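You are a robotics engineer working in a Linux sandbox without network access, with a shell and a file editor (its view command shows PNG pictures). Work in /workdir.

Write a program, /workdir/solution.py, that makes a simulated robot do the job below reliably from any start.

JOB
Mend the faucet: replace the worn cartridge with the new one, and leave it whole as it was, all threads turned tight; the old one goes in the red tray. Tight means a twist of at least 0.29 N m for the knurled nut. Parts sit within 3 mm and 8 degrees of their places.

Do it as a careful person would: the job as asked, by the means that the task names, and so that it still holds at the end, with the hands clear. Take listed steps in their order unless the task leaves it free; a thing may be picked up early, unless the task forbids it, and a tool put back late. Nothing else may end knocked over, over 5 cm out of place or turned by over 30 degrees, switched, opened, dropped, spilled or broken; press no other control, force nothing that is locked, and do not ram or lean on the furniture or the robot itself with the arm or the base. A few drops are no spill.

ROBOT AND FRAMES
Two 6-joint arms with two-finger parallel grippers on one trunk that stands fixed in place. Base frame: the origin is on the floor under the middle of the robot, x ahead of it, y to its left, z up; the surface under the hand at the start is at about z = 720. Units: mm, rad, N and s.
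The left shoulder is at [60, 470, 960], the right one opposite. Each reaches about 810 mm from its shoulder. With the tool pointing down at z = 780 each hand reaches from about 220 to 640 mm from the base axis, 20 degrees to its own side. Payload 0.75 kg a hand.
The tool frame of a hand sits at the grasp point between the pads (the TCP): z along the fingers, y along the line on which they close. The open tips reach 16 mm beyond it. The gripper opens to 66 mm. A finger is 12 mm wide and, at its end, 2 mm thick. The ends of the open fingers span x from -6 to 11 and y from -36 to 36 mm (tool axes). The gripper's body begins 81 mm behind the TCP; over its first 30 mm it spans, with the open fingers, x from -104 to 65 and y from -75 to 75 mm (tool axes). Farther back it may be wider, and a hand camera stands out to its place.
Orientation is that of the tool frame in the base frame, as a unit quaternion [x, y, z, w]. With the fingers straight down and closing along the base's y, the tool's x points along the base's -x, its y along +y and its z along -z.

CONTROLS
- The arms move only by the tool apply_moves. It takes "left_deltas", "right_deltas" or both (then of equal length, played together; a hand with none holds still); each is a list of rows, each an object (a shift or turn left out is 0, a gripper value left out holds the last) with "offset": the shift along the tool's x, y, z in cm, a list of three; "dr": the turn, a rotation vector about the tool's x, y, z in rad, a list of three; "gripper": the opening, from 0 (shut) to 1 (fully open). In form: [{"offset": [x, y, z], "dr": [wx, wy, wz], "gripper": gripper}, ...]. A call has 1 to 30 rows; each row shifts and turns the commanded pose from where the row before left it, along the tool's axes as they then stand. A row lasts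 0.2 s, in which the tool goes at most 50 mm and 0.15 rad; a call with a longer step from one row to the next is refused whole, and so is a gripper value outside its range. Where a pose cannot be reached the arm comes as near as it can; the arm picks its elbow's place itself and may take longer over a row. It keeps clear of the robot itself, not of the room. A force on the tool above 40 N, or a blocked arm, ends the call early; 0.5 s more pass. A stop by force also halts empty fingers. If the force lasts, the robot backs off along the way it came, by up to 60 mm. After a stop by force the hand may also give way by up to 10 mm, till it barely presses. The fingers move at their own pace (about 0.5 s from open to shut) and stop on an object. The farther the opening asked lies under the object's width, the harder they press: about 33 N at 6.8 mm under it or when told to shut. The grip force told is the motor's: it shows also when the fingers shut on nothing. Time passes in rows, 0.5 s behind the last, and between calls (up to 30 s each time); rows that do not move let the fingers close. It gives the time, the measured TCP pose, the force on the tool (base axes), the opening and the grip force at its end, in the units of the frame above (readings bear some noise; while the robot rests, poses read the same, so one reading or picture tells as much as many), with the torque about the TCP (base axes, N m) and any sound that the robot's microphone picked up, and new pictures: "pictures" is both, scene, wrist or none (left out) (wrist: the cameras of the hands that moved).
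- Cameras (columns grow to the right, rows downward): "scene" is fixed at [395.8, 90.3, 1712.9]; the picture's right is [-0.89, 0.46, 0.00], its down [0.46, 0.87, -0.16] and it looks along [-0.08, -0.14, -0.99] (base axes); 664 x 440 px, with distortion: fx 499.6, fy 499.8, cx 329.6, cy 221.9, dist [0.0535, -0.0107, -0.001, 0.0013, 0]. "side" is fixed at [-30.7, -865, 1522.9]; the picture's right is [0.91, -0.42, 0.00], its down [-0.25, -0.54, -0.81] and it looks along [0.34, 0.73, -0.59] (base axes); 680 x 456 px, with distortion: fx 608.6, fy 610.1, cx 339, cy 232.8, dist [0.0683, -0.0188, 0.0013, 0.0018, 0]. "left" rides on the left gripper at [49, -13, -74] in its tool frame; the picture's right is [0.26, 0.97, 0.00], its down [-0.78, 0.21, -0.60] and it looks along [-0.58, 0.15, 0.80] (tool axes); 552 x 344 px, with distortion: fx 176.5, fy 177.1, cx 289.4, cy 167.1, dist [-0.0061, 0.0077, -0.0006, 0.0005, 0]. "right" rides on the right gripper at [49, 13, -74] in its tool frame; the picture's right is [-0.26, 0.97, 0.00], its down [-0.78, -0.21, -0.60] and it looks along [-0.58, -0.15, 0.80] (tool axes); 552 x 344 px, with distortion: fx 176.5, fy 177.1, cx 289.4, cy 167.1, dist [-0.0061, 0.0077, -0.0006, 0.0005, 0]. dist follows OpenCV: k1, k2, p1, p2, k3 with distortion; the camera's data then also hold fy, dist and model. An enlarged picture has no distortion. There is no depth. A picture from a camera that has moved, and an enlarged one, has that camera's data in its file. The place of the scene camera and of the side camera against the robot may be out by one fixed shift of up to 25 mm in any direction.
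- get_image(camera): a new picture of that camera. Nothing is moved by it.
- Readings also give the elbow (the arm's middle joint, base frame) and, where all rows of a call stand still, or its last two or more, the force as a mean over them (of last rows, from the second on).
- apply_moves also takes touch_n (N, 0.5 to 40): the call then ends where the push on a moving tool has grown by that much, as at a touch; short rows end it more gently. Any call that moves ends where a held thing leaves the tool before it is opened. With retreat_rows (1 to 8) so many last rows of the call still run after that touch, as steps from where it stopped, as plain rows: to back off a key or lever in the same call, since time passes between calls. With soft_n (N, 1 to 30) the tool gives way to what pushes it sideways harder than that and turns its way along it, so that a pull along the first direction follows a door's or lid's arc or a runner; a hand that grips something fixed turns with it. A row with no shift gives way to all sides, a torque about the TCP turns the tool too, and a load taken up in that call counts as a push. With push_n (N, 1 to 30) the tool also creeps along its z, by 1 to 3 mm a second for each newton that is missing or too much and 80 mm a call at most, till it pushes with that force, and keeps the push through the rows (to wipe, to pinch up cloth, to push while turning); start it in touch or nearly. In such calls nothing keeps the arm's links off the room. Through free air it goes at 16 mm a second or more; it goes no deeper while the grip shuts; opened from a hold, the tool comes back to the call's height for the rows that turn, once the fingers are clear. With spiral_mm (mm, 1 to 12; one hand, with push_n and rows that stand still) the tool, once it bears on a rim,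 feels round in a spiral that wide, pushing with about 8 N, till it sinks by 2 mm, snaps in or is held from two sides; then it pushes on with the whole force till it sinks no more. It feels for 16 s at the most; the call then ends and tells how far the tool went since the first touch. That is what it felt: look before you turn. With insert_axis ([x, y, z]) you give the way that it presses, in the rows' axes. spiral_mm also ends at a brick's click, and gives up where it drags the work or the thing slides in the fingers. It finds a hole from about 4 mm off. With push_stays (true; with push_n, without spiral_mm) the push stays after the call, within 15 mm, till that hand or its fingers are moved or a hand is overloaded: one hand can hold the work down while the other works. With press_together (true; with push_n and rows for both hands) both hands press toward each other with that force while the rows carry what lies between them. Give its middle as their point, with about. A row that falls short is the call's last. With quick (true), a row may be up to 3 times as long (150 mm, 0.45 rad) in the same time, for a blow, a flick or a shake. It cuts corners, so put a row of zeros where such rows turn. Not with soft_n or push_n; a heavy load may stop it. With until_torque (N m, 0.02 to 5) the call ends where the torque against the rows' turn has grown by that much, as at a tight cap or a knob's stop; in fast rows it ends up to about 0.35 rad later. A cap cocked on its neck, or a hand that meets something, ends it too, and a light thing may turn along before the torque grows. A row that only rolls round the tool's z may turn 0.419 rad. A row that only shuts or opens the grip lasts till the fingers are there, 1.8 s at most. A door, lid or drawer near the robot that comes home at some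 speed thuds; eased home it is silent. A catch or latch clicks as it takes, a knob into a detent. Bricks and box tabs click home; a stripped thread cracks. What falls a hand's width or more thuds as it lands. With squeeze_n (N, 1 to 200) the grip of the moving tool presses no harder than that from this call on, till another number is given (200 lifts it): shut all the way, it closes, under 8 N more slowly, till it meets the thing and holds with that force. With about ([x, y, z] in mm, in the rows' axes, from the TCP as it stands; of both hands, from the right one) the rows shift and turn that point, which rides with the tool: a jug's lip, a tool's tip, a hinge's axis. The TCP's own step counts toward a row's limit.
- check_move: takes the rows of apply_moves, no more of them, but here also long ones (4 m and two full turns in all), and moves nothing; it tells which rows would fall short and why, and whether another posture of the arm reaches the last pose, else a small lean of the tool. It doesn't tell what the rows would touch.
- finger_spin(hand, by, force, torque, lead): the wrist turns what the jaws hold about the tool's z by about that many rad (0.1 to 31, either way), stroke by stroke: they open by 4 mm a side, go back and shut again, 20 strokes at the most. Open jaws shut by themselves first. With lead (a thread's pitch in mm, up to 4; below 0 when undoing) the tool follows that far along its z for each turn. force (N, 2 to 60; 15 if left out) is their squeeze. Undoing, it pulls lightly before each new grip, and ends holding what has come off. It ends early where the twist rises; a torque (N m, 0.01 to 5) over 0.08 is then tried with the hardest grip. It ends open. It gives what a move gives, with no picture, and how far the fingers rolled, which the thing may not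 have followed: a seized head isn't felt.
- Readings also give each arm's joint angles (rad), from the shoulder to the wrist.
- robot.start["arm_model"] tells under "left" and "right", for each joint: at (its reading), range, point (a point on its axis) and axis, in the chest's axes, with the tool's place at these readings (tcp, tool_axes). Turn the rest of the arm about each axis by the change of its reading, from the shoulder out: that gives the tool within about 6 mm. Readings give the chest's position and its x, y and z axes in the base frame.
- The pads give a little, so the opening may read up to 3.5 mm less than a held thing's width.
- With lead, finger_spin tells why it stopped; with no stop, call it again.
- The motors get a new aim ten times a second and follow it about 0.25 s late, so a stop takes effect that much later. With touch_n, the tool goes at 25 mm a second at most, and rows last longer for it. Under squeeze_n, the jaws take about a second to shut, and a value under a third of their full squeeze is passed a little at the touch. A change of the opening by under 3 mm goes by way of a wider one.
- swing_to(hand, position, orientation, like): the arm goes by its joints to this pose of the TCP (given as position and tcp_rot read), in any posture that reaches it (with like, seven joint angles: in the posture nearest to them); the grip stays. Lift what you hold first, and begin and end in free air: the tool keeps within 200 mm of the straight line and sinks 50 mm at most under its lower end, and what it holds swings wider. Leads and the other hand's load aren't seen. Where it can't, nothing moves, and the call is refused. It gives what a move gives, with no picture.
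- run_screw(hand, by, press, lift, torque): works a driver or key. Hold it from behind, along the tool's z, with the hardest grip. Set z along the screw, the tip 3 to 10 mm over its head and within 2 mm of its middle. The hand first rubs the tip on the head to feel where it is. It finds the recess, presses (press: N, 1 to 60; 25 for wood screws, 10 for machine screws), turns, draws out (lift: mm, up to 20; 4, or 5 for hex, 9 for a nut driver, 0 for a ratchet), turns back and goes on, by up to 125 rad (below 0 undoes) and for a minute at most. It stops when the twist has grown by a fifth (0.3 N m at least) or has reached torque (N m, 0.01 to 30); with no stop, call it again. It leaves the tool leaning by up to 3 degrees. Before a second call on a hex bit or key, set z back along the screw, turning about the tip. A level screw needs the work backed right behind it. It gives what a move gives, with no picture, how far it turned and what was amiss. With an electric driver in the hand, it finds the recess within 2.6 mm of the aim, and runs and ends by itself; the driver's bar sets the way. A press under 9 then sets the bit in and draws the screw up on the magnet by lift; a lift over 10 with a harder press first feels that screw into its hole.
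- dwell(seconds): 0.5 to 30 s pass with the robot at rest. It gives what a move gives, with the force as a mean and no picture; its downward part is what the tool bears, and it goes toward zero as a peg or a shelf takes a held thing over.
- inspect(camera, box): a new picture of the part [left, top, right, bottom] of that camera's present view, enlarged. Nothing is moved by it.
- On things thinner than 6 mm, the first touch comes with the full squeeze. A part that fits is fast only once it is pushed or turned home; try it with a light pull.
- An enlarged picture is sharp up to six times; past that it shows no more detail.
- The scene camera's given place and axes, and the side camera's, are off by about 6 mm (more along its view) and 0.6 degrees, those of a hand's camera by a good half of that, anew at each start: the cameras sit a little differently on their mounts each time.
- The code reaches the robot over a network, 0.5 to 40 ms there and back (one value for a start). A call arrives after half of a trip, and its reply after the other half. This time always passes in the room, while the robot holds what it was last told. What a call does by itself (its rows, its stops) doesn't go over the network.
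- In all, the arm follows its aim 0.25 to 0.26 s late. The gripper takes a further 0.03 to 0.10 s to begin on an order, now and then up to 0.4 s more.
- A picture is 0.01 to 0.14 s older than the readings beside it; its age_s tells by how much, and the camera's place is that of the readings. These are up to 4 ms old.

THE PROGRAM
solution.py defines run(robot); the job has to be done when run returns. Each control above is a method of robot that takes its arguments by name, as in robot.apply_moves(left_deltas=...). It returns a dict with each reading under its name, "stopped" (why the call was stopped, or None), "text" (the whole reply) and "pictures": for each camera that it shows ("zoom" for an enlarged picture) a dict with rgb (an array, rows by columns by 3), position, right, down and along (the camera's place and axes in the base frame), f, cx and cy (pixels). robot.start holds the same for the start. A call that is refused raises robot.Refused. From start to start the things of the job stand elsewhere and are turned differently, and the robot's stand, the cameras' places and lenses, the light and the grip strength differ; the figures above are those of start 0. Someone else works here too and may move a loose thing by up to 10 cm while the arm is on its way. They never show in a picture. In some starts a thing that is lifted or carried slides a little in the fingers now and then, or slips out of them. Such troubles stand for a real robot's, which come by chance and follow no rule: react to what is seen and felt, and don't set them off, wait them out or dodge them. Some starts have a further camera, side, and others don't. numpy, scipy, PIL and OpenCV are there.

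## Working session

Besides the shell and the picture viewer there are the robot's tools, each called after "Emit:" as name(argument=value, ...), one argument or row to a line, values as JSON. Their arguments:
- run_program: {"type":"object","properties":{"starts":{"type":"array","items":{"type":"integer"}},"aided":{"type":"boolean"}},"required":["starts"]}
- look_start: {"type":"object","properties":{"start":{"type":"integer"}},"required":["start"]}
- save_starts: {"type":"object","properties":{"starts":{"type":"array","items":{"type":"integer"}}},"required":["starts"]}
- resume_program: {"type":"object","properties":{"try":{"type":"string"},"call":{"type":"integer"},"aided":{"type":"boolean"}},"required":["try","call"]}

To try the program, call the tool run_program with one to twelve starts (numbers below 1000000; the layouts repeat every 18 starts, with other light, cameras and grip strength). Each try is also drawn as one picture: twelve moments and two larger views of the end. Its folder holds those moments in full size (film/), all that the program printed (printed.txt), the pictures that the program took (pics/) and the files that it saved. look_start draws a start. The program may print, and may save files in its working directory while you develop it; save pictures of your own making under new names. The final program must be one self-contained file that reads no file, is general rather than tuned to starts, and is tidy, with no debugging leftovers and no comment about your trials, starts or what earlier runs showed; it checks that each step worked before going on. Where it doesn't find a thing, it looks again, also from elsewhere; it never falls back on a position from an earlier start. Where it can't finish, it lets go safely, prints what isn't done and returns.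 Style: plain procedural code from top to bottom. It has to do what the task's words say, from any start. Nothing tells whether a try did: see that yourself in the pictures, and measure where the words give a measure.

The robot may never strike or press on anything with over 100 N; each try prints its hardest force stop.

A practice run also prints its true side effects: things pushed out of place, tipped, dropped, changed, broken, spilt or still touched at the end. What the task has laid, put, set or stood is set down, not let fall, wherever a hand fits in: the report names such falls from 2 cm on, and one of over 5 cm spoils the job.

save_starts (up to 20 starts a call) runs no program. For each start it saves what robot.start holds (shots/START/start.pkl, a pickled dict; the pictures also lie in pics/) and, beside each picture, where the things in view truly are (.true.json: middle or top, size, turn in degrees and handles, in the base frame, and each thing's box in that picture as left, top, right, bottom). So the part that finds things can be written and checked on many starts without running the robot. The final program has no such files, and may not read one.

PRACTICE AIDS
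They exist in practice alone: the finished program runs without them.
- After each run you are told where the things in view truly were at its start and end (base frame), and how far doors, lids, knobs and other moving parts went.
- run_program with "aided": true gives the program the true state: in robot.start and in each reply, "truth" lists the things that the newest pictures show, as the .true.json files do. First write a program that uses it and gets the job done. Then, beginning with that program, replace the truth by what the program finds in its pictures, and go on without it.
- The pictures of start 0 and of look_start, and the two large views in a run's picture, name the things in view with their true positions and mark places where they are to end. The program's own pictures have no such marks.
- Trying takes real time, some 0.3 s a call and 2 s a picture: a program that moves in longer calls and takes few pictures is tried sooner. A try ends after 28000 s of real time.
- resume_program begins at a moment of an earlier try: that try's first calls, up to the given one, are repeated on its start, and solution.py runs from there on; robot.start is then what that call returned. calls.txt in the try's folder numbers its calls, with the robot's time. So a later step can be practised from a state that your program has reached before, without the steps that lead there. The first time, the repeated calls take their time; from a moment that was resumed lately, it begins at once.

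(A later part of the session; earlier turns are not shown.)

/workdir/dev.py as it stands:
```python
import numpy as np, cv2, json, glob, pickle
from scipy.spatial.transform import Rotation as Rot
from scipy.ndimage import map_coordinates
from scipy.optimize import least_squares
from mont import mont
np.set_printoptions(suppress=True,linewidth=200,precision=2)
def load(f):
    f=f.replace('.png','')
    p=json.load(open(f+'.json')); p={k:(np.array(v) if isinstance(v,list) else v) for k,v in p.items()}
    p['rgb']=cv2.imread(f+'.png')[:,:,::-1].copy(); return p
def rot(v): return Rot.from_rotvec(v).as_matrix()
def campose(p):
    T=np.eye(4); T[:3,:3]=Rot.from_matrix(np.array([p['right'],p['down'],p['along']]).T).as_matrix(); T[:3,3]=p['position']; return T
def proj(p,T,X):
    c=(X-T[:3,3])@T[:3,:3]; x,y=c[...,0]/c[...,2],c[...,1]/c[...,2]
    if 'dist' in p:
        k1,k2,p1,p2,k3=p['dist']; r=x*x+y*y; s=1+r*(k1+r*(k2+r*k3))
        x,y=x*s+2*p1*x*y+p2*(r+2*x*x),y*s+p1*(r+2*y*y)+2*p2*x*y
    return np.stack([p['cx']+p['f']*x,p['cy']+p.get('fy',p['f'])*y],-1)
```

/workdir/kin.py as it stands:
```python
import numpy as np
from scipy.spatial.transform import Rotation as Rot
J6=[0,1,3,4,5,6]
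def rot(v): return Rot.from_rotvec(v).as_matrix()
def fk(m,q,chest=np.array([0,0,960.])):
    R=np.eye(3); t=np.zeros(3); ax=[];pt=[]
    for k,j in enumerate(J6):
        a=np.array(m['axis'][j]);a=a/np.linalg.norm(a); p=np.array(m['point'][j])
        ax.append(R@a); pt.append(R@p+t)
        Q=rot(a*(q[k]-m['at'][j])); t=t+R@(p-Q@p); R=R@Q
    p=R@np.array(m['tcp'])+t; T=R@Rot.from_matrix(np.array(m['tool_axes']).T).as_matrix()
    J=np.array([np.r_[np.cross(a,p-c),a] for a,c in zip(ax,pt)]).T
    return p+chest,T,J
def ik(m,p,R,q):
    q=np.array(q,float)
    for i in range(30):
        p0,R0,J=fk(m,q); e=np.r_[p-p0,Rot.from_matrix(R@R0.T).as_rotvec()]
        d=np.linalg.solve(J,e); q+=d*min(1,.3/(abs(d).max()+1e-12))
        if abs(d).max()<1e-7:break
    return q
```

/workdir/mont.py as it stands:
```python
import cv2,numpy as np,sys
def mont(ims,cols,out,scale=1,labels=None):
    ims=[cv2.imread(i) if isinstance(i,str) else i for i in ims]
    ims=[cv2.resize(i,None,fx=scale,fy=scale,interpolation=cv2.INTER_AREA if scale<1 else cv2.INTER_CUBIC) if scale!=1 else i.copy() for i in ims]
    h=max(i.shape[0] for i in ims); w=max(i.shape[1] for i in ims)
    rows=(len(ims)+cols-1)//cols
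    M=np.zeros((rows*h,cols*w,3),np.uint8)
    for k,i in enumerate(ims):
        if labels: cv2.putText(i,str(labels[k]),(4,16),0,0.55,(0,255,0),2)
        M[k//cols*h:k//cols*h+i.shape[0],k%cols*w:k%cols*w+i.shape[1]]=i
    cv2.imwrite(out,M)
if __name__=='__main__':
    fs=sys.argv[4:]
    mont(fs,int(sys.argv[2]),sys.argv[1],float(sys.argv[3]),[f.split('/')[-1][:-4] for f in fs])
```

Emit:
run_program(
  starts=[0,1],
  aided=true,
)

```text
start 0: the program ran to its end; ended at 220 s after 156 calls; force stops 0; side effects: none; picture: runs/015_start0/film.png
truly, at the start (base frame, mm): new cartridge middle [328.0, -149.0, 758.0], turned -115.0 degrees; faucet handle middle [445.0, -52.0, 862.0], turned -90.0 degrees; dome cover middle [445.0, -86.0, 826.0], turned -90.0 degrees; scrap top [351.0, 254.0, 724.0], turned -74.0 degrees; white tray middle [371.0, -336.0, 728.0], turned -87.0 degrees; spare faucet middle [445.0, -30.0, 770.0], turned -90.0 degrees; red tray middle [351.0, 254.0, 728.0], turned -74.0 degrees; faucet leaflet middle [693.0, -21.0, 853.0], turned -79.0 degrees
truly, at the end (base frame, mm): new cartridge middle [328.0, -149.0, 758.0], turned -115.0 degrees; faucet handle middle [445.0, -52.0, 862.0], turned -90.0 degrees; dome cover middle [445.0, -86.0, 826.0], turned -90.0 degrees; scrap top [351.0, 254.0, 724.0], turned -74.0 degrees; spare faucet middle [445.0, -30.0, 770.0], turned -90.0 degrees; white tray middle [371.0, -336.0, 728.0], turned -87.0 degrees; red tray middle [351.0, 254.0, 728.0], turned -74.0 degrees; faucet leaflet middle [693.0, -21.0, 853.0], turned -79.0 degrees; side rail middle [440.0, 561.0, 742.0], turned 0.0 degrees
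758.0], 'size': [35.0, 38.0, 76.0], 'yaw': -115.0, 'tilt': 0, 'foot_top_z': [720.0, 796.0]}, {'name': 'faucet handle', 'centre': [445.0, -52.0, 862.0], 'size': [111.0, 44.0, 35.0], 'yaw': -90.0, 'tilt': 3, 'foot_top_z': [842.0, 882.0]}, {'name': 'dome cover', 'centre': [445.0, -86.0, 826.0], 'size': [49.0, 49.0, 39.0], 'yaw': -90.0, 'tilt': 0, 'foot_top_z': [806.0, 845.0]}, {'name': 'scrap', 'top': [351.0, 254.0, 724.0], 'size': [124.0, 154.0], 'yaw': -74.0}, {'name': 'spare faucet', 'centre': [445.0, -30.0, 770.0], 'size': [261.0, 130.0, 100.0], 'yaw': -90.0, 'tilt': 0, 'foot_top_z': [720.0, 820.0]}, {'name': 'white tray', 'centre': [371.0, -336.0, 728.0], 'size': [130.0, 160.0, 16.0], 'yaw': -87.0, 'tilt': 0, 'foot_top_z': [720.0, 736.0]}, {'name': 'red tray', 'centre': [351.0, 254.0, 728.0], 'size': [130.0, 160.0, 16.0], 'yaw': -74.0, 'tilt': 0, 'foot_top_z': [720.0, 736.0]}, {'name': 'faucet leaflet', 'centre': [693.0, -21.0, 853.0], 'size': [420.0, 193.0, 265.0], 'yaw': -79.0, 'tilt': 0, 'foot_top_z': [720.0, 985.0]}], 'pictures': {}}
{'stopped': None, 'text': 'right hand would fall short: row 1 (row 1: the arm is stretched; short by 232.0 mm and 0.0 rad; no clear posture reaches the last pose from here)', 'right hand would fall short': 'row 1 (row 1: the arm is stretched; short by 232.0 mm and 0.0 rad; no clear posture reaches the last pose from here)', 'truth': [{'name': 'new cartridge', 'centre': [328.0, -149.0, 758.0], 'size': [35.0, 38.0, 76.0], 'yaw': -115.0, 'tilt': 0, 'foot_top_z': [720.0, 796.0]}, {'name': 'faucet handle', 'centre': [445.0, -52.0, 862.0], 'size': [111.0, 44.0, 35.0], 'yaw': -90.0, 'tilt': 3, 'foot_top_z': [842.0, 882.0]}, {'name': 'dome cover', 'centre': [445.0, -86.0, 826.0], 'size': [49.0, 49.0, 39.0], 'yaw': -90.0, 'tilt': 0, 'foot_top_z':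 [806.0, 845.0]}, {'name': 'scrap', 'top': [351.0, 254.0, 724.0], 'size': [124.0, 154.0], 'yaw': -74.0}, {'name': 'spare faucet', 'centre': [445.0, -30.0, 770.0], 'size': [261.0, 130.0, 100.0], 'yaw': -90.0, 'tilt': 0, 'foot_top_z': [720.0, 820.0]}, {'name': 'white tray', 'centre': [371.0, -336.0, 728.0], 'size': [130.0, 160.0, 16.0], 'yaw': -87.0, 'tilt': 0, 'foot_top_z': [720.0, 736.0]}, {'name': 'red tray', 'centre': [351.0, 254.0, 728.0], 'size': [130.0, 160.0, 16.0], 'yaw': -74.0, 'tilt': 0, 'foot_top_z': [720.0, 736.0]}, {'name': 'faucet leaflet', 'centre': [693.0, -21.0, 853.0], 'size': [420.0, 193.0, 265.0], 'yaw': -79.0, 'tilt': 0, 'foot_top_z': [720.0, 985.0]}], 'pictures': {}}

start 1: the program ran to its end; ended at 222 s after 156 calls; force stops 0; side effects: none; picture: runs/015_start1/film.png
truly, at the start (base frame, mm): new cartridge middle [285.0, -169.0, 758.0], turned 55.0 degrees; faucet handle middle [445.0, -2.0, 862.0], turned -90.0 degrees; dome cover middle [445.0, -36.0, 826.0], turned -90.0 degrees; scrap top [348.0, 283.0, 724.0], turned -117.0 degrees; spare faucet middle [445.0, 20.0, 770.0], turned -90.0 degrees; red tray middle [348.0, 283.0, 728.0], turned -117.0 degrees
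truly, at the end (base frame, mm): new cartridge middle [285.0, -169.0, 758.0], turned 55.0 degrees; faucet handle middle [445.0, -2.0, 862.0], turned -90.0 degrees; dome cover middle [445.0, -36.0, 826.0], turned -90.0 degrees; scrap top [348.0, 283.0, 724.0], turned -117.0 degrees; white tray middle [549.0, -262.0, 728.0], turned -79.0 degrees; spare faucet middle [445.0, 20.0, 770.0], turned -90.0 degrees; red tray middle [348.0, 283.0, 728.0], turned -117.0 degrees; faucet leaflet middle [726.0, 77.0, 853.0], turned -103.0 degrees; tea packet middle [430.0, -590.0, 731.0], turned -82.0 degrees; chocolate packet middle [540.0, -610.0, 728.0], turned -95.0 degrees
.0, 826.0], 'size': [49.0, 49.0, 39.0], 'yaw': -90.0, 'tilt': 0, 'foot_top_z': [806.0, 845.0]}, {'name': 'scrap', 'top': [348.0, 283.0, 724.0], 'size': [124.0, 154.0], 'yaw': -117.0}, {'name': 'white tray', 'centre': [549.0, -262.0, 728.0], 'size': [130.0, 160.0, 16.0], 'yaw': -79.0, 'tilt': 0, 'foot_top_z': [720.0, 736.0]}, {'name': 'spare faucet', 'centre': [445.0, 20.0, 770.0], 'size': [261.0, 130.0, 100.0], 'yaw': -90.0, 'tilt': 0, 'foot_top_z': [720.0, 820.0]}, {'name': 'red tray', 'centre': [348.0, 283.0, 728.0], 'size': [130.0, 160.0, 16.0], 'yaw': -117.0, 'tilt': 0, 'foot_top_z': [720.0, 736.0]}, {'name': 'faucet leaflet', 'centre': [726.0, 77.0, 853.0], 'size': [420.0, 193.0, 265.0], 'yaw': -103.0, 'tilt': 0, 'foot_top_z': [720.0, 985.0]}, {'name': 'tea packet', 'centre': [430.0, -590.0, 731.0], 'size': [70.0, 50.0, 22.0], 'yaw': -82.0, 'tilt': 0, 'foot_top_z': [720.0, 742.0]}], 'pictures': {}}
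{'stopped': None, 'text': 'right hand would fall short: row 1 (row 1: the arm is stretched; short by 231.0 mm and 0.0 rad; no clear posture reaches the last pose from here)', 'right hand would fall short': 'row 1 (row 1: the arm is stretched; short by 231.0 mm and 0.0 rad; no clear posture reaches the last pose from here)', 'truth': [{'name': 'new cartridge', 'centre': [285.0, -169.0, 758.0], 'size': [35.0, 38.0, 76.0], 'yaw': 55.0, 'tilt': 0, 'foot_top_z': [720.0, 796.0]}, {'name': 'faucet handle', 'centre': [445.0, -2.0, 862.0], 'size': [111.0, 44.0, 35.0], 'yaw': -90.0, 'tilt': 3, 'foot_top_z': [842.0, 882.0]}, {'name': 'dome cover', 'centre': [445.0, -36.0, 826.0], 'size': [49.0, 49.0, 39.0], 'yaw': -90.0, 'tilt': 0, 'foot_top_z': [806.0, 845.0]}, {'name': 'scrap', 'top': [348.0, 283.0, 724.0], 'size': [124.0, 154.0], 'yaw': -117.0}, {'name': 'white tray', 'centre': [549.0, -262.0, 728.0], 'size': [130.0, 160.0, 16.0], 'yaw': -79.0, 'tilt': 0, 'foot_top_z': [720.0, 736.0]}, {'name': 'spare faucet', 'centre': [445.0, 20.0, 770.0], 'size': [261.0, 130.0, 100.0], 'yaw': -90.0, 'tilt': 0, 'foot_top_z': [720.0, 820.0]}, {'name': 'red tray', 'centre': [348.0, 283.0, 728.0], 'size': [130.0, 160.0, 16.0], 'yaw': -117.0, 'tilt': 0, 'foot_top_z': [720.0, 736.0]}, {'name': 'faucet leaflet', 'centre': [726.0, 77.0, 853.0], 'size': [420.0, 193.0, 265.0], 'yaw': -103.0, 'tilt': 0, 'foot_top_z': [720.0, 985.0]}, {'name': 'tea packet', 'centre': [430.0, -590.0, 731.0], 'size': [70.0, 50.0, 22.0], 'yaw': -82.0, 'tilt': 0, 'foot_top_z': [720.0, 742.0]}], 'pictures': {}}
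```

```bash
cd /workdir && cat > plot.py <<'E'
import numpy as np,cv2
def plot(series,w=500,h=300,title=''):
    im=np.full((h,w,3),255,np.uint8)
    X=np.concatenate([s[0] for s in series]);Y=np.concatenate([s[1] for s in series])
    x0,x1,y0,y1=X.min(),X.max()+1e-9,Y.min(),Y.max()+1e-9
    C=[(200,0,0),(0,0,220),(0,150,0),(150,0,150),(0,140,200),(120,120,0),(0,0,0)]
    if y0<0<y1: yy=int(h-15-(0-y0)/(y1-y0)*(h-30)); cv2.line(im,(0,yy),(w,yy),(200,200,200))
    for k,(x,y) in enumerate(series):
        P=np.c_[10+(np.array(x)-x0)/(x1-x0)*(w-20),h-15-(np.array(y)-y0)/(y1-y0)*(h-30)].astype(int)
        cv2.polylines(im,[P],False,C[k%7],1,cv2.LINE_AA)
        for p in P: cv2.circle(im,tuple(p),1,C[k%7],-1)
    cv2.putText(im,f'{title} x[{x0:.3g},{x1:.3g}] y[{y0:.3g},{y1:.3g}]',(5,12),0,.42,(0,0,0)); cv2.rectangle(im,(0,0),(w-1,h-1),(0,0,0)); return im
E
python3 - <<'E'
from dev import *
from plot import plot
from kin import J6
S=[[] for j in range(6)]
for d in('015_start0','015_start1'):
  q0,L=pickle.load(open(f'runs/{d}/log.pkl','rb'))
  for h in('left','right'):
    c=np.array([l[1][h][-1]-q0[h] for l in L])*1e3; q=np.array([np.array(l[2][h+'_joint angles'])[J6]-q0[h] for l in L])*1e3
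    tg=np.array([l[0] for l in L]); k=tg=='ramp'
    for j in range(6): S[j].append((c[k,j],q[k,j]))
    for t in sorted(set(tg)):
        if t[0]=='d': print(d,h,t,q[tg==t].mean(0),q[tg==t].std(0))
mont([plot(S[j],600,400,f'q{j+1}') for j in range(6)],3,'v/a.png')
E
```

```text
015_start0 left dither1_12 [-0.81 21.59 16.23  0.22 -5.52 -1.31] [1.5  4.03 3.33 1.39 2.44 1.32]
015_start0 left dither1_24 [-0.93 23.59 12.61 -0.03 -3.02 -1.18] [1.69 2.55 1.32 1.32 2.49 1.8 ]
015_start0 left dither2_14 [-1.81 21.09 16.11 -0.91 -4.89 -3.56] [2.18 2.45 5.98 1.73 4.18 3.49]
015_start0 right dither1_12 [ 0.6  31.13 -0.72 -8.75  7.63  7.49] [1.41 3.82 5.61 2.17 5.6  2.57]
015_start0 right dither1_24 [-0.02 26.13  4.15 -4.25 -0.75  2.62] [1.49 1.96 3.27 2.9  2.11 2.6 ]
015_start0 right dither2_14 [-0.77 28.01  5.53 -7.25  1.    2.12] [1.11 2.59 4.09 1.2  3.57 1.66]
015_start1 left dither1_12 [-1.35 23.79 12.17 -0.79 -2.04 -1.6 ] [0.97 2.65 2.68 1.2  1.98 2.15]
015_start1 left dither1_24 [-0.48 23.67 12.17 -2.29 -0.91 -0.47] [0.33 1.8  2.49 1.09 1.73 1.3 ]
015_start1 left dither2_14 [-0.6  21.42 15.67 -2.41 -3.29 -2.1 ] [1.22 1.83 4.41 1.54 2.6  1.58]
015_start1 right dither1_12 [-0.64 29.7   1.08 -9.28  7.44  4.88] [1.17 6.08 4.43 1.32 2.8  1.11]
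015_start1 right dither1_24 [-0.77 28.45  4.46 -2.65 -0.18 -0.37] [0.97 2.63 2.29 1.8  1.56 0.78]
015_start1 right dither2_14 [-0.39 23.58 10.08 -5.9   0.44  1.75] [1.54 2.64 3.79 1.85 2.2  2.68]
```

View /workdir/v/a.png

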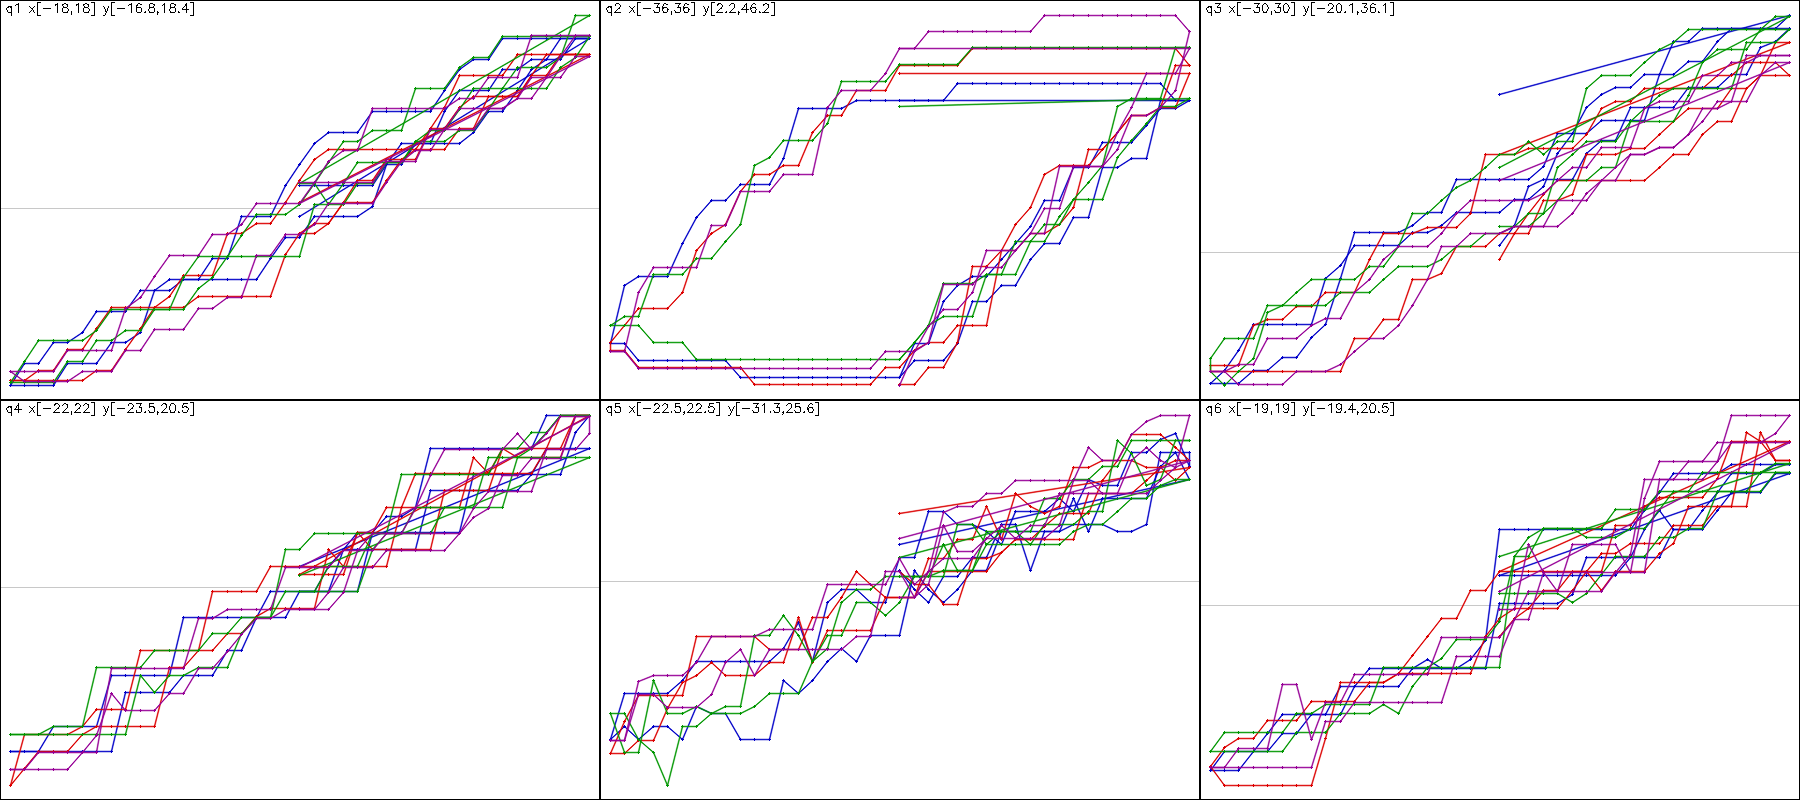

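```bash
cd /workdir && python3 - <<'E'
from dev import *
from kin import *
np.set_printoptions(precision=1)
m=pickle.load(open('shots/0/start.pkl','rb'))['arm_model']
q0,L=pickle.load(open(f'runs/015_start0/log.pkl','rb'))
h='right'
p0=fk(m[h],q0[h])[0]
for l in L[:104]:
    r=l[2]; q=np.array(r[h+'_joint angles'])[J6]; c=l[1][h][-1]
    print(r['t'],((c-q0[h])*1e3).round().astype(int),((q-q0[h])*1e3).round().astype(int),r[h+'_position']-p0,r[h+'_position']-fk(m[h],q)[0],np.round(r[h+'_contact_force']).astype(int))
print(L[0][2])
E
```

```text
3.0 [0 0 0 0 0 0] [-2  2 -1  1  2 -3] [ 0.8 -1.4 -0.9] [ 0.4 -0.7 -0.2] [3 2 6]
3.7 [1 2 2 1 1 1] [-2  2  3  1  0 -1] [-0.1 -1.6 -1.8] [ 0.2 -0.3  0. ] [4 2 7]
4.4 [2 4 3 2 2 2] [-1  4  6  1  0  0] [-1.7 -1.4 -3.2] [-0.2  0.2  0.3] [3 1 6]
5.1 [3 5 4 3 3 3] [ 1  4  9  1 -3  0] [-2.5 -1.4 -4.7] [-0.1 -0.3 -0.4] [3 2 6]
5.8 [4 7 6 4 4 4] [ 1  7 11  6 -3  0] [-3.6 -0.8 -6.5] [ 0.1  0.2 -0.3] [ 0 -1  3]
6.5 [4 9 8 6 6 5] [ 1 16 11  4  4  2] [-5.3 -2.  -9.6] [-0.1  0.6  0.6] [-6 -6  2]
7.3 [ 5 11  9  7  7  6] [ 3 16 11  4  4  4] [-5.8 -1.6 -9.8] [-0.1  0.2  0.4] [4 2 6]
8.0 [ 6 13 10  8  8  7] [ 5 18 11  4  5  6] [ -6.6  -1.  -10.7] [-0.   0.4  0.3] [-2 -1  4]
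8.7 [ 7 14 12  9  9  8] [ 5 21 11  4  7  6] [ -7.5  -1.4 -12.6] [-0.4  0.4 -0.2] [-3 -4  3]
9.4 [ 8 16 14 10 10  9] [ 8 23 11  4  7  7] [ -8.3  -0.9 -13.6] [-0.2 -0.1 -0.4] [-2 -2  4]
10.1 [ 9 18 15 11 11  9] [ 8 27 11 11  9  7] [ -9.6  -0.8 -14.6] [-0.1 -0.5  0.4] [0 0 4]
10.8 [10 20 16 12 12 10] [10 28 13 11 11  7] [-10.6  -0.3 -15.8] [ 0.3 -0.   0.1] [-1 -2  3]
11.6 [11 22 18 13 14 11] [11 28 15 11 11  9] [-11.5  -0.2 -16.3] [0.2 0.2 0.1] [3 1 3]
12.3 [12 23 20 14 15 12] [11 28 15 11 11  9] [-11.9  -0.4 -16.6] [-0.2 -0.  -0.2] [4 2 5]
13.1 [13 25 21 15 16 13] [11 30 18 16 16  9] [-14.2  -1.3 -18.4] [-0.2 -0.3 -0.4] [-2 -2  3]
13.8 [13 27 22 16 17 14] [11 32 20 15 19 11] [-15.3  -2.  -19. ] [-0.2  0.   0.3] [4 3 5]
14.5 [14 29 24 18 18 15] [13 34 20 15 19 11] [-15.8  -1.8 -20.1] [ 0.  -0.4  0.1] [4 2 6]
15.2 [15 31 26 19 19 16] [13 34 25 15 18 11] [-17.   -2.1 -21.2] [0.  0.3 0.3] [4 2 6]
15.9 [16 32 27 20 20 17] [15 35 27 15 18 19] [-18.2  -2.2 -22.8] [-0.  -0.  -0.4] [4 2 6]
16.7 [17 34 28 21 21 18] [15 40 27 20 19 16] [-19.2  -1.7 -24.6] [ 0.1  0.2 -0.1] [-1 -1  3]
17.4 [18 36 30 22 22 19] [15 40 27 20 19 16] [-19.3  -1.8 -24.9] [-0.   0.1 -0.4] [1 1 4]
18.1 [18 36 30 22 22 19] [15 40 27 20 19 16] [-19.5  -1.9 -25.1] [-0.2 -0.  -0.6] [1 1 4]
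18.8 [17 34 28 21 21 18] [15 42 29 20 21 16] [-20.   -2.4 -25.5] [0.3 0.3 0.4] [-1 -1  2]
19.5 [16 32 27 20 20 17] [15 42 29 16 23 18] [-20.3  -3.2 -25.4] [-0.1  0.3  0.4] [-1 -2  3]
20.2 [15 31 26 19 19 16] [15 42 29 16 23 18] [-20.3  -3.2 -25.5] [-0.1  0.3  0.3] [-5 -4  1]
20.9 [14 29 24 18 18 15] [15 42 27 16 23 18] [-20.2  -3.  -25.5] [-0.6  0.1 -0.2] [-8 -6  1]
21.6 [13 27 22 16 17 14] [15 42 27 16 19 14] [-19.   -2.6 -25.2] [ 0.  -0.   0.2] [-5 -4  2]
22.4 [13 25 21 15 16 13] [13 42 25 16 19 12] [-18.5  -2.8 -25.2] [-0.6  0.1 -0.3] [-6 -3 -1]
23.1 [12 23 20 14 15 12] [13 42 25 13 18 12] [-17.5  -3.2 -25. ] [-0.1 -0.  -0. ] [-4 -4 -1]
23.8 [11 22 18 13 14 11] [13 42 25 13 18 12] [-17.3  -3.1 -24.9] [0.1 0.1 0.1] [-6 -4 -2]
24.5 [10 20 16 12 12 10] [13 42 25 13 12 12] [-16.2  -2.5 -25.1] [ 0.3 -0.1 -0. ] [ 4  4 -1]
25.2 [ 9 18 15 11 11  9] [10 42 25 13 11 11] [-15.4  -3.3 -25.1] [ 0.1  0.1 -0. ] [ 0  1 -3]
25.9 [ 8 16 14 10 10  9] [ 8 42 23 13 12  9] [-15.   -4.2 -24.8] [-0.4 -0.5 -0.2] [-7 -5 -5]
26.6 [ 7 14 12  9  9  8] [ 6 42 23 13 14  9] [-14.5  -4.6 -24.6] [-0.1  0.1 -0.1] [-5 -3 -5]
27.6 [ 6 13 10  8  8  7] [ 6 42 22  9  7  4] [-12.4  -4.3 -24.2] [ 0.2 -0.1  0.2] [ 1  1 -4]
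28.3 [ 5 11  9  7  7  6] [ 6 42 18  9 12  4] [-12.1  -3.8 -22.9] [0.2 0.2 0.4] [-7 -5 -6]
29.0 [4 9 8 6 6 5] [ 6 42 16  6  7  4] [-10.8  -3.9 -22.9] [-0.2 -0.5  0. ] [ 5  2 -4]
29.7 [4 7 6 4 4 4] [ 6 40 16  6  7  4] [-10.7  -3.8 -22.7] [-0.3 -0.5 -0.7] [ 3  3 -4]
30.4 [3 5 4 3 3 3] [ 6 40 16  2  4  4] [ -9.8  -3.5 -22.6] [-0.3 -0.  -0.5] [ 2  2 -4]
31.1 [2 4 3 2 2 2] [ 6 40 16  2  4  4] [ -9.5  -3.4 -22.3] [ 0.   0.1 -0.2] [-3 -2 -7]
31.8 [1 2 2 1 1 1] [ 5 40 15  2 -2  4] [ -8.2  -3.4 -22.2] [-0.2 -0.5 -0.3] [ 2  3 -6]
32.5 [0 0 0 0 0 0] [ 3 40 15  2 -2  4] [ -7.6  -3.4 -21.6] [-0.1  0.2  0.3] [ 0  1 -7]
33.3 [-1 -2 -2 -1 -1 -1] [ 1 37 15  2 -2  2] [ -6.7  -4.1 -20.3] [0.  0.  0.3] [ 4  4 -7]
34.0 [-2 -4 -3 -2 -2 -2] [-1 37  6  2  0  2] [ -4.4  -3.1 -18.1] [-0.3  0.2  0.1] [-4 -2 -9]
34.7 [-3 -5 -4 -3 -3 -3] [-1 37  4 -1  2 -1] [ -3.6  -3.2 -17.4] [-0.1  0.3  0.3] [ 0  0 -8]
35.4 [-4 -7 -6 -4 -4 -4] [-2 34  4 -1 -2 -1] [ -2.6  -2.9 -16.4] [-0.2  0.3 -0. ] [ 4  4 -6]
36.1 [-4 -9 -8 -6 -6 -5] [-2 34  4 -1 -5 -3] [ -1.6  -3.2 -15.9] [ 0.3 -0.3  0.5] [ 5  5 -5]
36.8 [ -5 -11  -9  -7  -7  -6] [-6 32  3 -1 -5 -5] [ -0.2  -3.9 -15.3] [ 0.2  0.1 -0. ] [ 2  0 -8]
37.5 [ -6 -13 -10  -8  -8  -7] [ -6  28   3  -8 -10  -7] [  1.6  -4.  -13.5] [ 0.1  0.2 -0. ] [ 6  6 -6]
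38.3 [ -7 -14 -12  -9  -9  -8] [ -6  28   3  -8 -10  -8] [  1.8  -3.9 -13.2] [0.3 0.3 0.3] [-2 -1 -9]
39.0 [ -8 -16 -14 -10 -10  -9] [ -8  27  -1  -8 -10  -8] [  3.4  -3.7 -11.6] [0.3 0.3 0.4] [-3 -1 -7]
39.7 [ -9 -18 -15 -11 -11  -9] [ -9  27  -6  -8  -8 -10] [  4.6  -3.9 -10.2] [ 0.2 -0.2  0.5] [ 2  2 -7]
40.4 [-10 -20 -16 -12 -12 -10] [ -9  25  -6  -8  -8 -10] [ 4.9 -3.6 -9.7] [ 0.3 -0.1  0.1] [-1  1 -8]
41.1 [-11 -22 -18 -13 -14 -11] [ -9  21  -6 -15  -8 -10] [ 6.4 -4.4 -7.5] [ 0.8 -0.   0.4] [ 3  2 -7]
41.8 [-12 -23 -20 -14 -15 -12] [ -9  20  -8 -15  -8 -10] [ 6.7 -4.1 -6.4] [ 0.5 -0.2  0.5] [ 2  3 -7]
42.5 [-13 -25 -21 -15 -16 -13] [-11  18  -8 -15  -8 -12] [ 7.4 -4.8 -6.2] [ 0.5 -0.3 -0.2] [ 0  0 -8]
43.3 [-13 -27 -22 -16 -17 -14] [-13  13 -10 -17 -17 -12] [10.2 -3.8 -2.7] [0.2 0.1 0.5] [ 8  7 -5]
44.0 [-14 -29 -24 -18 -18 -15] [-13  11 -10 -18 -17 -12] [10.4 -3.7 -2.4] [ 0.2  0.2 -0.1] [ 2  3 -6]
44.7 [-15 -31 -26 -19 -19 -16] [-15  11 -11 -18 -17 -14] [11.  -4.  -2.1] [-0.   0.4 -0.1] [ 0  2 -7]
45.4 [-16 -32 -27 -20 -20 -17] [-15  11 -17 -18 -17 -14] [12.5 -3.4 -0.3] [-0.1 -0.1  0.1] [-3 -1 -9]
46.1 [-17 -34 -28 -21 -21 -18] [-16   9 -17 -18 -21 -15] [13.5 -3.3  0.8] [-0.1 -0.2  0.2] [ 6  6 -6]
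46.8 [-18 -36 -30 -22 -22 -19] [-16   7 -17 -24 -26 -17] [15.2 -3.1  1.6] [0.  0.2 0.1] [ 7  6 -5]
47.5 [-18 -36 -30 -22 -22 -19] [-16   6 -18 -24 -26 -17] [15.4 -3.1  2.5] [-0.1 -0.1  0.2] [ 8  6 -5]
48.2 [-17 -34 -28 -21 -21 -18] [-16   6 -18 -22 -26 -19] [15.3 -2.7  2.7] [-0.   0.1  0.4] [ 6  4 -5]
49.0 [-16 -32 -27 -20 -20 -17] [-16   4 -18 -20 -24 -19] [15.  -2.9  3. ] [ 0.1 -0.3 -0.2] [ 4  2 -6]
49.7 [-15 -31 -26 -19 -19 -16] [-16   4 -18 -20 -24 -19] [15.1 -3.   3.4] [ 0.2 -0.4  0.2] [ 2  1 -6]
50.4 [-14 -29 -24 -18 -18 -15] [-16   4 -18 -20 -19 -19] [14.2 -3.3  3.4] [ 0.1 -0.1  0.3] [-3 -3 -5]
51.1 [-13 -27 -22 -16 -17 -14] [-16   4 -18 -18 -15 -19] [13.6 -3.2  3.4] [0.4 0.2 0.3] [ 6  3 -2]
51.8 [-13 -25 -21 -15 -16 -13] [-15   4 -18 -17 -14 -19] [12.7 -3.1  3.6] [-0.  -0.1  0.5] [ 0 -1 -4]
52.5 [-12 -23 -20 -14 -15 -12] [-15   4 -18 -17 -12 -19] [12.6 -3.   3.7] [0.2 0.2 0.6] [ 4  3 -2]
53.3 [-11 -22 -18 -13 -14 -11] [-13   4 -18 -17 -14 -14] [11.9 -1.9  3.5] [-0.3  0.3  0.4] [6 4 0]
54.0 [-10 -20 -16 -12 -12 -10] [-11   4 -18 -17 -14  -8] [11.2 -1.4  3.3] [-0.4  0.1  0.2] [6 4 0]
54.7 [ -9 -18 -15 -11 -11  -9] [ -9   2 -13 -17 -14  -8] [10.1 -2.   2.4] [ 0.2 -0.4 -0.2] [10  6  2]
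55.4 [ -8 -16 -14 -10 -10  -9] [ -9   2 -13 -10 -12  -8] [ 9.  -1.3  2.5] [ 0.2 -0.4 -0.1] [ 2  2 -1]
56.1 [ -7 -14 -12  -9  -9  -8] [ -9   2 -10 -10 -12  -8] [ 8.3 -1.9  1.5] [ 0.2 -0.5 -0.3] [9 7 2]
57.1 [ -6 -13 -10  -8  -8  -7] [ -8   2 -10  -8  -5  -7] [ 6.3 -1.9  1.4] [-0.2 -0.3 -0.3] [5 2 3]
57.8 [ -5 -11  -9  -7  -7  -6] [ -8   2  -4  -8 -12  -7] [ 5.9 -2.  -0.1] [-0.1 -0.1 -0.2] [9 6 2]
58.6 [-4 -9 -8 -6 -6 -5] [-8  2 -4 -6 -7 -7] [ 4.8 -2.3 -0.4] [-0.2 -0.  -0.5] [4 2 2]
59.3 [-4 -7 -6 -4 -4 -4] [-8  2 -3 -6 -7 -7] [ 4.7 -2.3 -0.5] [-0.   0.1 -0.3] [4 2 4]
60.0 [-3 -5 -4 -3 -3 -3] [-8  2  1 -4 -7 -7] [ 3.4 -2.7 -1.5] [-0.   0.2 -0.2] [6 5 4]
60.7 [-2 -4 -3 -2 -2 -2] [-8  2  1 -3 -7 -7] [ 2.9 -2.6 -1.7] [-0.4  0.2 -0.4] [-3 -2  2]
61.4 [-1 -2 -2 -1 -1 -1] [-4  4  1 -3 -2 -3] [ 1.5 -2.4 -1.7] [ 0.2 -0.4  0.5] [-4 -4  2]
62.1 [0 0 0 0 0 0] [-2  4  3 -3 -2 -1] [ 0.6 -1.6 -2.1] [0.3 0.1 0.6] [3 2 5]
62.9 [1 2 2 1 1 1] [-1  6  3 -3 -2  0] [-0.1 -1.3 -2.9] [0.  0.1 0.7] [-2 -2  4]
63.6 [2 4 3 2 2 2] [-1  7  3  4  2  0] [-1.5 -0.4 -3.9] [0.1 0.6 0.1] [-2  0  4]
64.4 [3 5 4 3 3 3] [1 7 8 2 2 2] [-3.3 -1.3 -5.2] [-0.1  0.2  0.2] [4 3 5]
65.1 [4 7 6 4 4 4] [3 9 8 2 2 2] [-4.1 -1.1 -6.3] [-0.2 -0.2 -0. ] [-1 -2  3]
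65.8 [4 9 8 6 6 5] [3 9 9 2 2 4] [-4.6 -0.9 -6.5] [-0.4  0.2  0. ] [2 2 4]
66.5 [ 5 11  9  7  7  6] [ 5  9 15  2  2  4] [-6.4 -1.9 -8.3] [-0.1 -0.3 -0.2] [2 1 5]
67.2 [ 6 13 10  8  8  7] [ 5 18 15  9  5  2] [ -8.1  -1.7 -11.8] [ 0.1 -0.2  0.3] [-6 -4  2]
67.9 [ 7 14 12  9  9  8] [ 6 18 15  9  7  4] [ -9.1  -1.3 -12.4] [-0.3  0.  -0.3] [ 0 -1  4]
68.7 [ 8 16 14 10 10  9] [ 6 20 16  9  7  4] [ -9.3  -1.6 -12.9] [-0.1  0.1  0.3] [1 0 5]
69.4 [ 9 18 15 11 11  9] [ 6 20 16  9  7  4] [ -9.6  -1.8 -13.3] [-0.4 -0.1 -0.1] [4 3 5]
70.1 [10 20 16 12 12 10] [ 8 21 18  9  7  6] [-10.5  -1.8 -14.2] [-0.1 -0.4 -0. ] [4 1 6]
70.8 [11 22 18 13 14 11] [ 8 23 20 15  7  7] [-12.3  -1.6 -15.7] [-0.6 -0.5 -0.2] [1 2 4]
71.5 [12 23 20 14 15 12] [11 30 22 13 14 11] [-14.5  -1.6 -18.5] [-0.   0.4  0.5] [-4 -4  4]
72.2 [13 25 21 15 16 13] [11 30 22 13 14 11] [-14.6  -1.6 -18.8] [-0.1  0.4  0.2] [-1 -1  4]
72.9 [13 27 22 16 17 14] [11 32 22 13 14 11] [-15.2  -1.5 -19.9] [-0.6  0.6  0. ] [-1 -1  4]
73.8 [14 29 24 18 18 15] [13 34 25 13 14 11] [-15.9  -1.9 -20.8] [0.3 0.3 0.7] [4 2 5]
74.6 [15 31 26 19 19 16] [15 34 25 16 16 19] [-17.3  -1.6 -21.1] [ 0.  -0.3  0.4] [0 1 4]
75.4 [16 32 27 20 20 17] [15 35 27 20 18 18] [-18.5  -1.4 -22.3] [0.2 0.  0.1] [4 2 6]
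76.1 [17 34 28 21 21 18] [15 35 32 20 16 18] [-20.   -2.5 -24. ] [-0.2 -0.2 -0.3] [-1 -1  4]
76.8 [18 36 30 22 22 19] [15 39 32 20 18 18] [-20.4  -2.8 -25.2] [ 0.  -0.   0.1] [ 0 -2  3]
77.5 [0 0 0 0 0 0] [ 1 39 15  1 11  4] [ -9.   -5.7 -21.2] [-0.2  0.3  0.1] [-2  0 -7]
{'stopped': None, 't': 3.0, 'left_position': [418.6, 129.7, 898.1], 'left_tcp_rot': [0.0, 1.0, 0.003, -0.002], 'left_contact_force': [1.4, -2.1, 4.9], 'left_mean force': [1.92, -2.62, 5.62], 'left_wrist_torque': [0.17, 0.21, 0.02], 'left_width': 66.1, 'left_grip_force': 0.1, 'left_joint angles': [0.759, 0.553, 0.0, 1.309, 0.0, 1.286, 0.759], 'left_elbow': [211.1, 326.9, 1184.1], 'right_position': [420.8, -201.4, 879.1], 'right_tcp_rot': [0.0, 1.0, -0.001, -0.001], 'right_contact_force': [3.2, 2.1, 6.4], 'right_mean force': [3.59, 2.01, 6.2], 'right_wrist_torque': [-0.23, 0.24, 0.06], 'right_width': 66.1, 'right_grip_force': 0.1, 'right_joint angles': [0.641, 0.431, 0.0, 1.583, 0.002, 1.131, 0.639], 'right_elbow': [204.1, -362.8, 1208.1], "left joints allow a turn about the tool's z of": [3.665, -2.269], "right joints allow a turn about the tool's z of": [2.269, -3.665], 'chest position': [0.1, -0.2, 959.9], 'chest axes': [[1.0, 0.0, 0.0], [0.0, 1.0, 0.0], [0.0, 0.0, 1.0]], 'truth': [{'name': 'new cartridge', 'centre': [328.0, -149.0, 758.0], 'size': [35.0, 38.0, 76.0], 'yaw': -115.0, 'tilt': 0, 'foot_top_z': [720.0, 796.0]}, {'name': 'faucet handle', 'centre': [445.0, -52.0, 862.0], 'size': [111.0, 44.0, 35.0], 'yaw': -90.0, 'tilt': 3, 'foot_top_z': [842.0, 882.0]}, {'name': 'dome cover', 'centre': [445.0, -86.0, 826.0], 'size': [49.0, 49.0, 39.0], 'yaw': -90.0, 'tilt': 0, 'foot_top_z': [806.0, 845.0]}, {'name': 'scrap', 'top': [351.0, 254.0, 724.0], 'size': [124.0, 154.0], 'yaw': -74.0}, {'name': 'spare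 faucet', 'centre': [445.0, -30.0, 770.0], 'size': [261.0, 130.0, 100.0], 'yaw': -90.0, 'tilt': 0, 'foot_top_z': [720.0, 820.0]}, {'name': 'white tray', 'centre': [371.0, -336.0, 728.0], 'size': [130.0, 160.0, 16.0], 'yaw': -87.0, 'tilt': 0, 'foot_top_z': [720.0, 736.0]}, {'name': 'red tray', 'centre': [351.0, 254.0, 728.0], 'size': [130.0, 160.0, 16.0], 'yaw': -74.0, 'tilt': 0, 'foot_top_z': [720.0, 736.0]}, {'name': 'faucet leaflet', 'centre': [693.0, -21.0, 853.0], 'size': [420.0, 193.0, 265.0], 'yaw': -79.0, 'tilt': 0, 'foot_top_z': [720.0, 985.0]}]}
```

```bash
cd /workdir && python3 - <<'E'
from dev import *
from kin import *
from plot import plot
S=[[] for j in range(6)]
for d in '01':
 m=pickle.load(open(f'shots/{d}/start.pkl','rb'))['arm_model']
 q0,L=pickle.load(open(f'runs/015_start{d}/log.pkl','rb'))
 for h in('left','right'):
  X=[];Y=[]
  for l in L[:104]:
    r=l[2]; q=np.array(r[h+'_joint angles'])[J6]; c=l[1][h][-1]
    q=ik(m[h],np.array(r[h+'_position']),Rot.from_quat(r[h+'_tcp_rot']).as_matrix(),q)
    J=fk(m[h],q)[2]; Y.append(J.T@np.r_[np.array(r[h+'_contact_force'])/1e3,r[h+'_wrist_torque']]); X.append(q-c)
  X=np.array(X);Y=np.array(Y)
  print(d,h,[np.polyfit(X[:,j],Y[:,j],1).round(2).tolist() for j in range(6)])
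  for j in range(6): S[j].append((X[:,j]*1e3,Y[:,j]))
mont([plot(S[j],500,300,f'q{j+1}') for j in range(6)],3,'v/a.png')
print(m['right'])
E
```

```text
0 left [[82.66, -0.04], [98.85, -1.74], [174.5, -1.66], [41.78, 0.02], [121.82, 0.15], [8.21, 0.0]]
0 right [[79.49, 0.04], [131.44, -2.5], [191.0, -1.28], [36.55, 0.0], [100.92, -0.16], [10.03, 0.01]]
1 left [[68.09, -0.04], [103.58, -1.92], [117.13, -1.2], [40.0, -0.01], [212.23, 0.27], [6.57, 0.0]]
1 right [[78.74, 0.04], [113.47, -2.15], [172.76, -0.72], [43.04, 0.02], [120.43, -0.19], [2.84, -0.01]]
{'at': [0.87266, 0.12095, 0.0, 1.26816, -0.00017, 1.76418, 0.86935], 'range': [[-3.05433, 3.05433], [-1.81514, 1.22173], [0.0, 0.0], [0.03491, 3.10669], [-3.05433, 3.05433], [-1.8326, 2.19911], [-3.05433, 3.05433]], 'point': [[60.0, -470.0, -48.1], [60.0, -470.0, 0.0], [60.0, -470.0, 0.0], [121.3, -397.0, 290.6], [247.7, -246.3, 326.7], [311.0, -171.0, 344.8], [310.2, -171.9, 240.1]], 'axis': [[0.0, 0.0, 1.0], [-0.766, 0.6428, 0.0], [0.0, 0.0, 0.0], [-0.766, 0.6428, 0.0], [0.6323, 0.7534, 0.1806], [-0.766, 0.6429, -0.0003], [-0.0073, -0.0091, -0.9999]], 'slides': [False, False, False, False, False, False, False], 'tcp': [309.6, -172.8, 145.1], 'tool_axes': [[-1.0, -0.0024, 0.0065], [-0.0025, 1.0, -0.0091], [-0.0065, -0.0091, -0.9999]]}
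```

View /workdir/v/a.png

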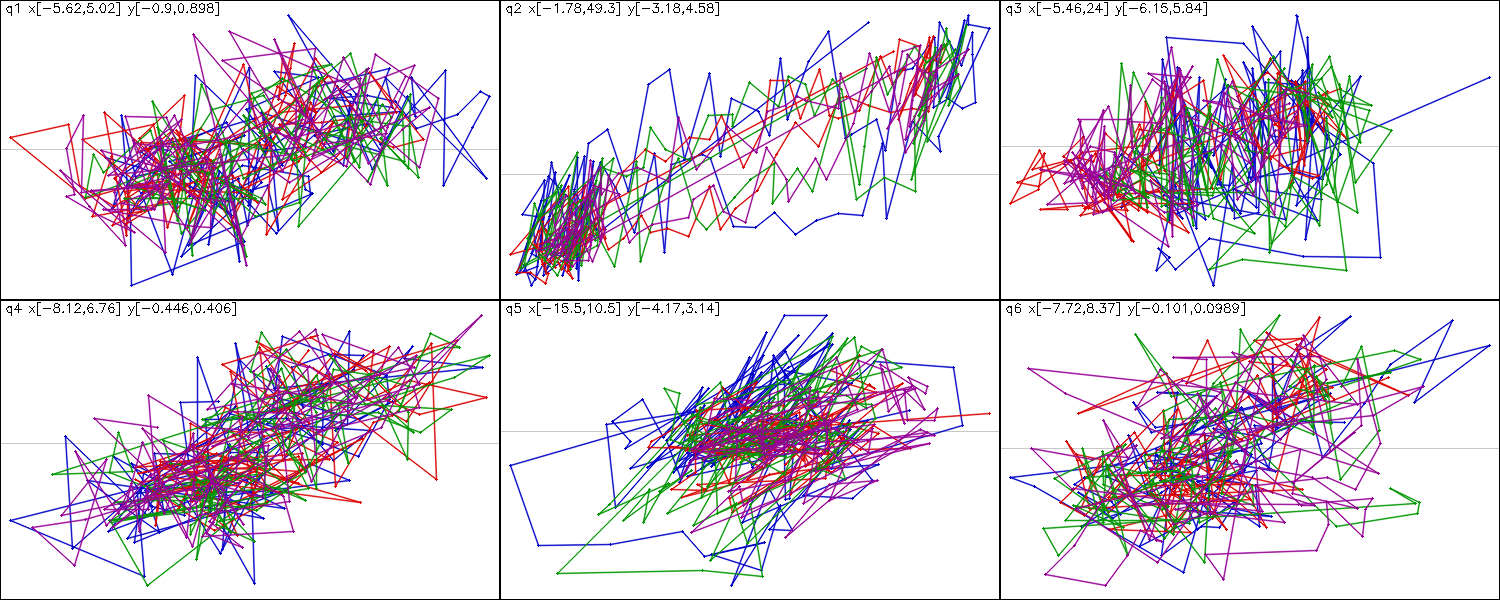

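```bash
cd /workdir && python3 - <<'E'
from dev import *
S=sorted(int(d.split('/')[1]) for d in glob.glob('shots/*'))
mont([f'shots/{s}/pics/000_right.png' for s in S[:20]],4,'v/a.png',.85,S)
mont([f'shots/{s}/pics/000_left.png' for s in S[16:36]],4,'v/b.png',.85,S[16:])
E
```

```text
(no output)
```

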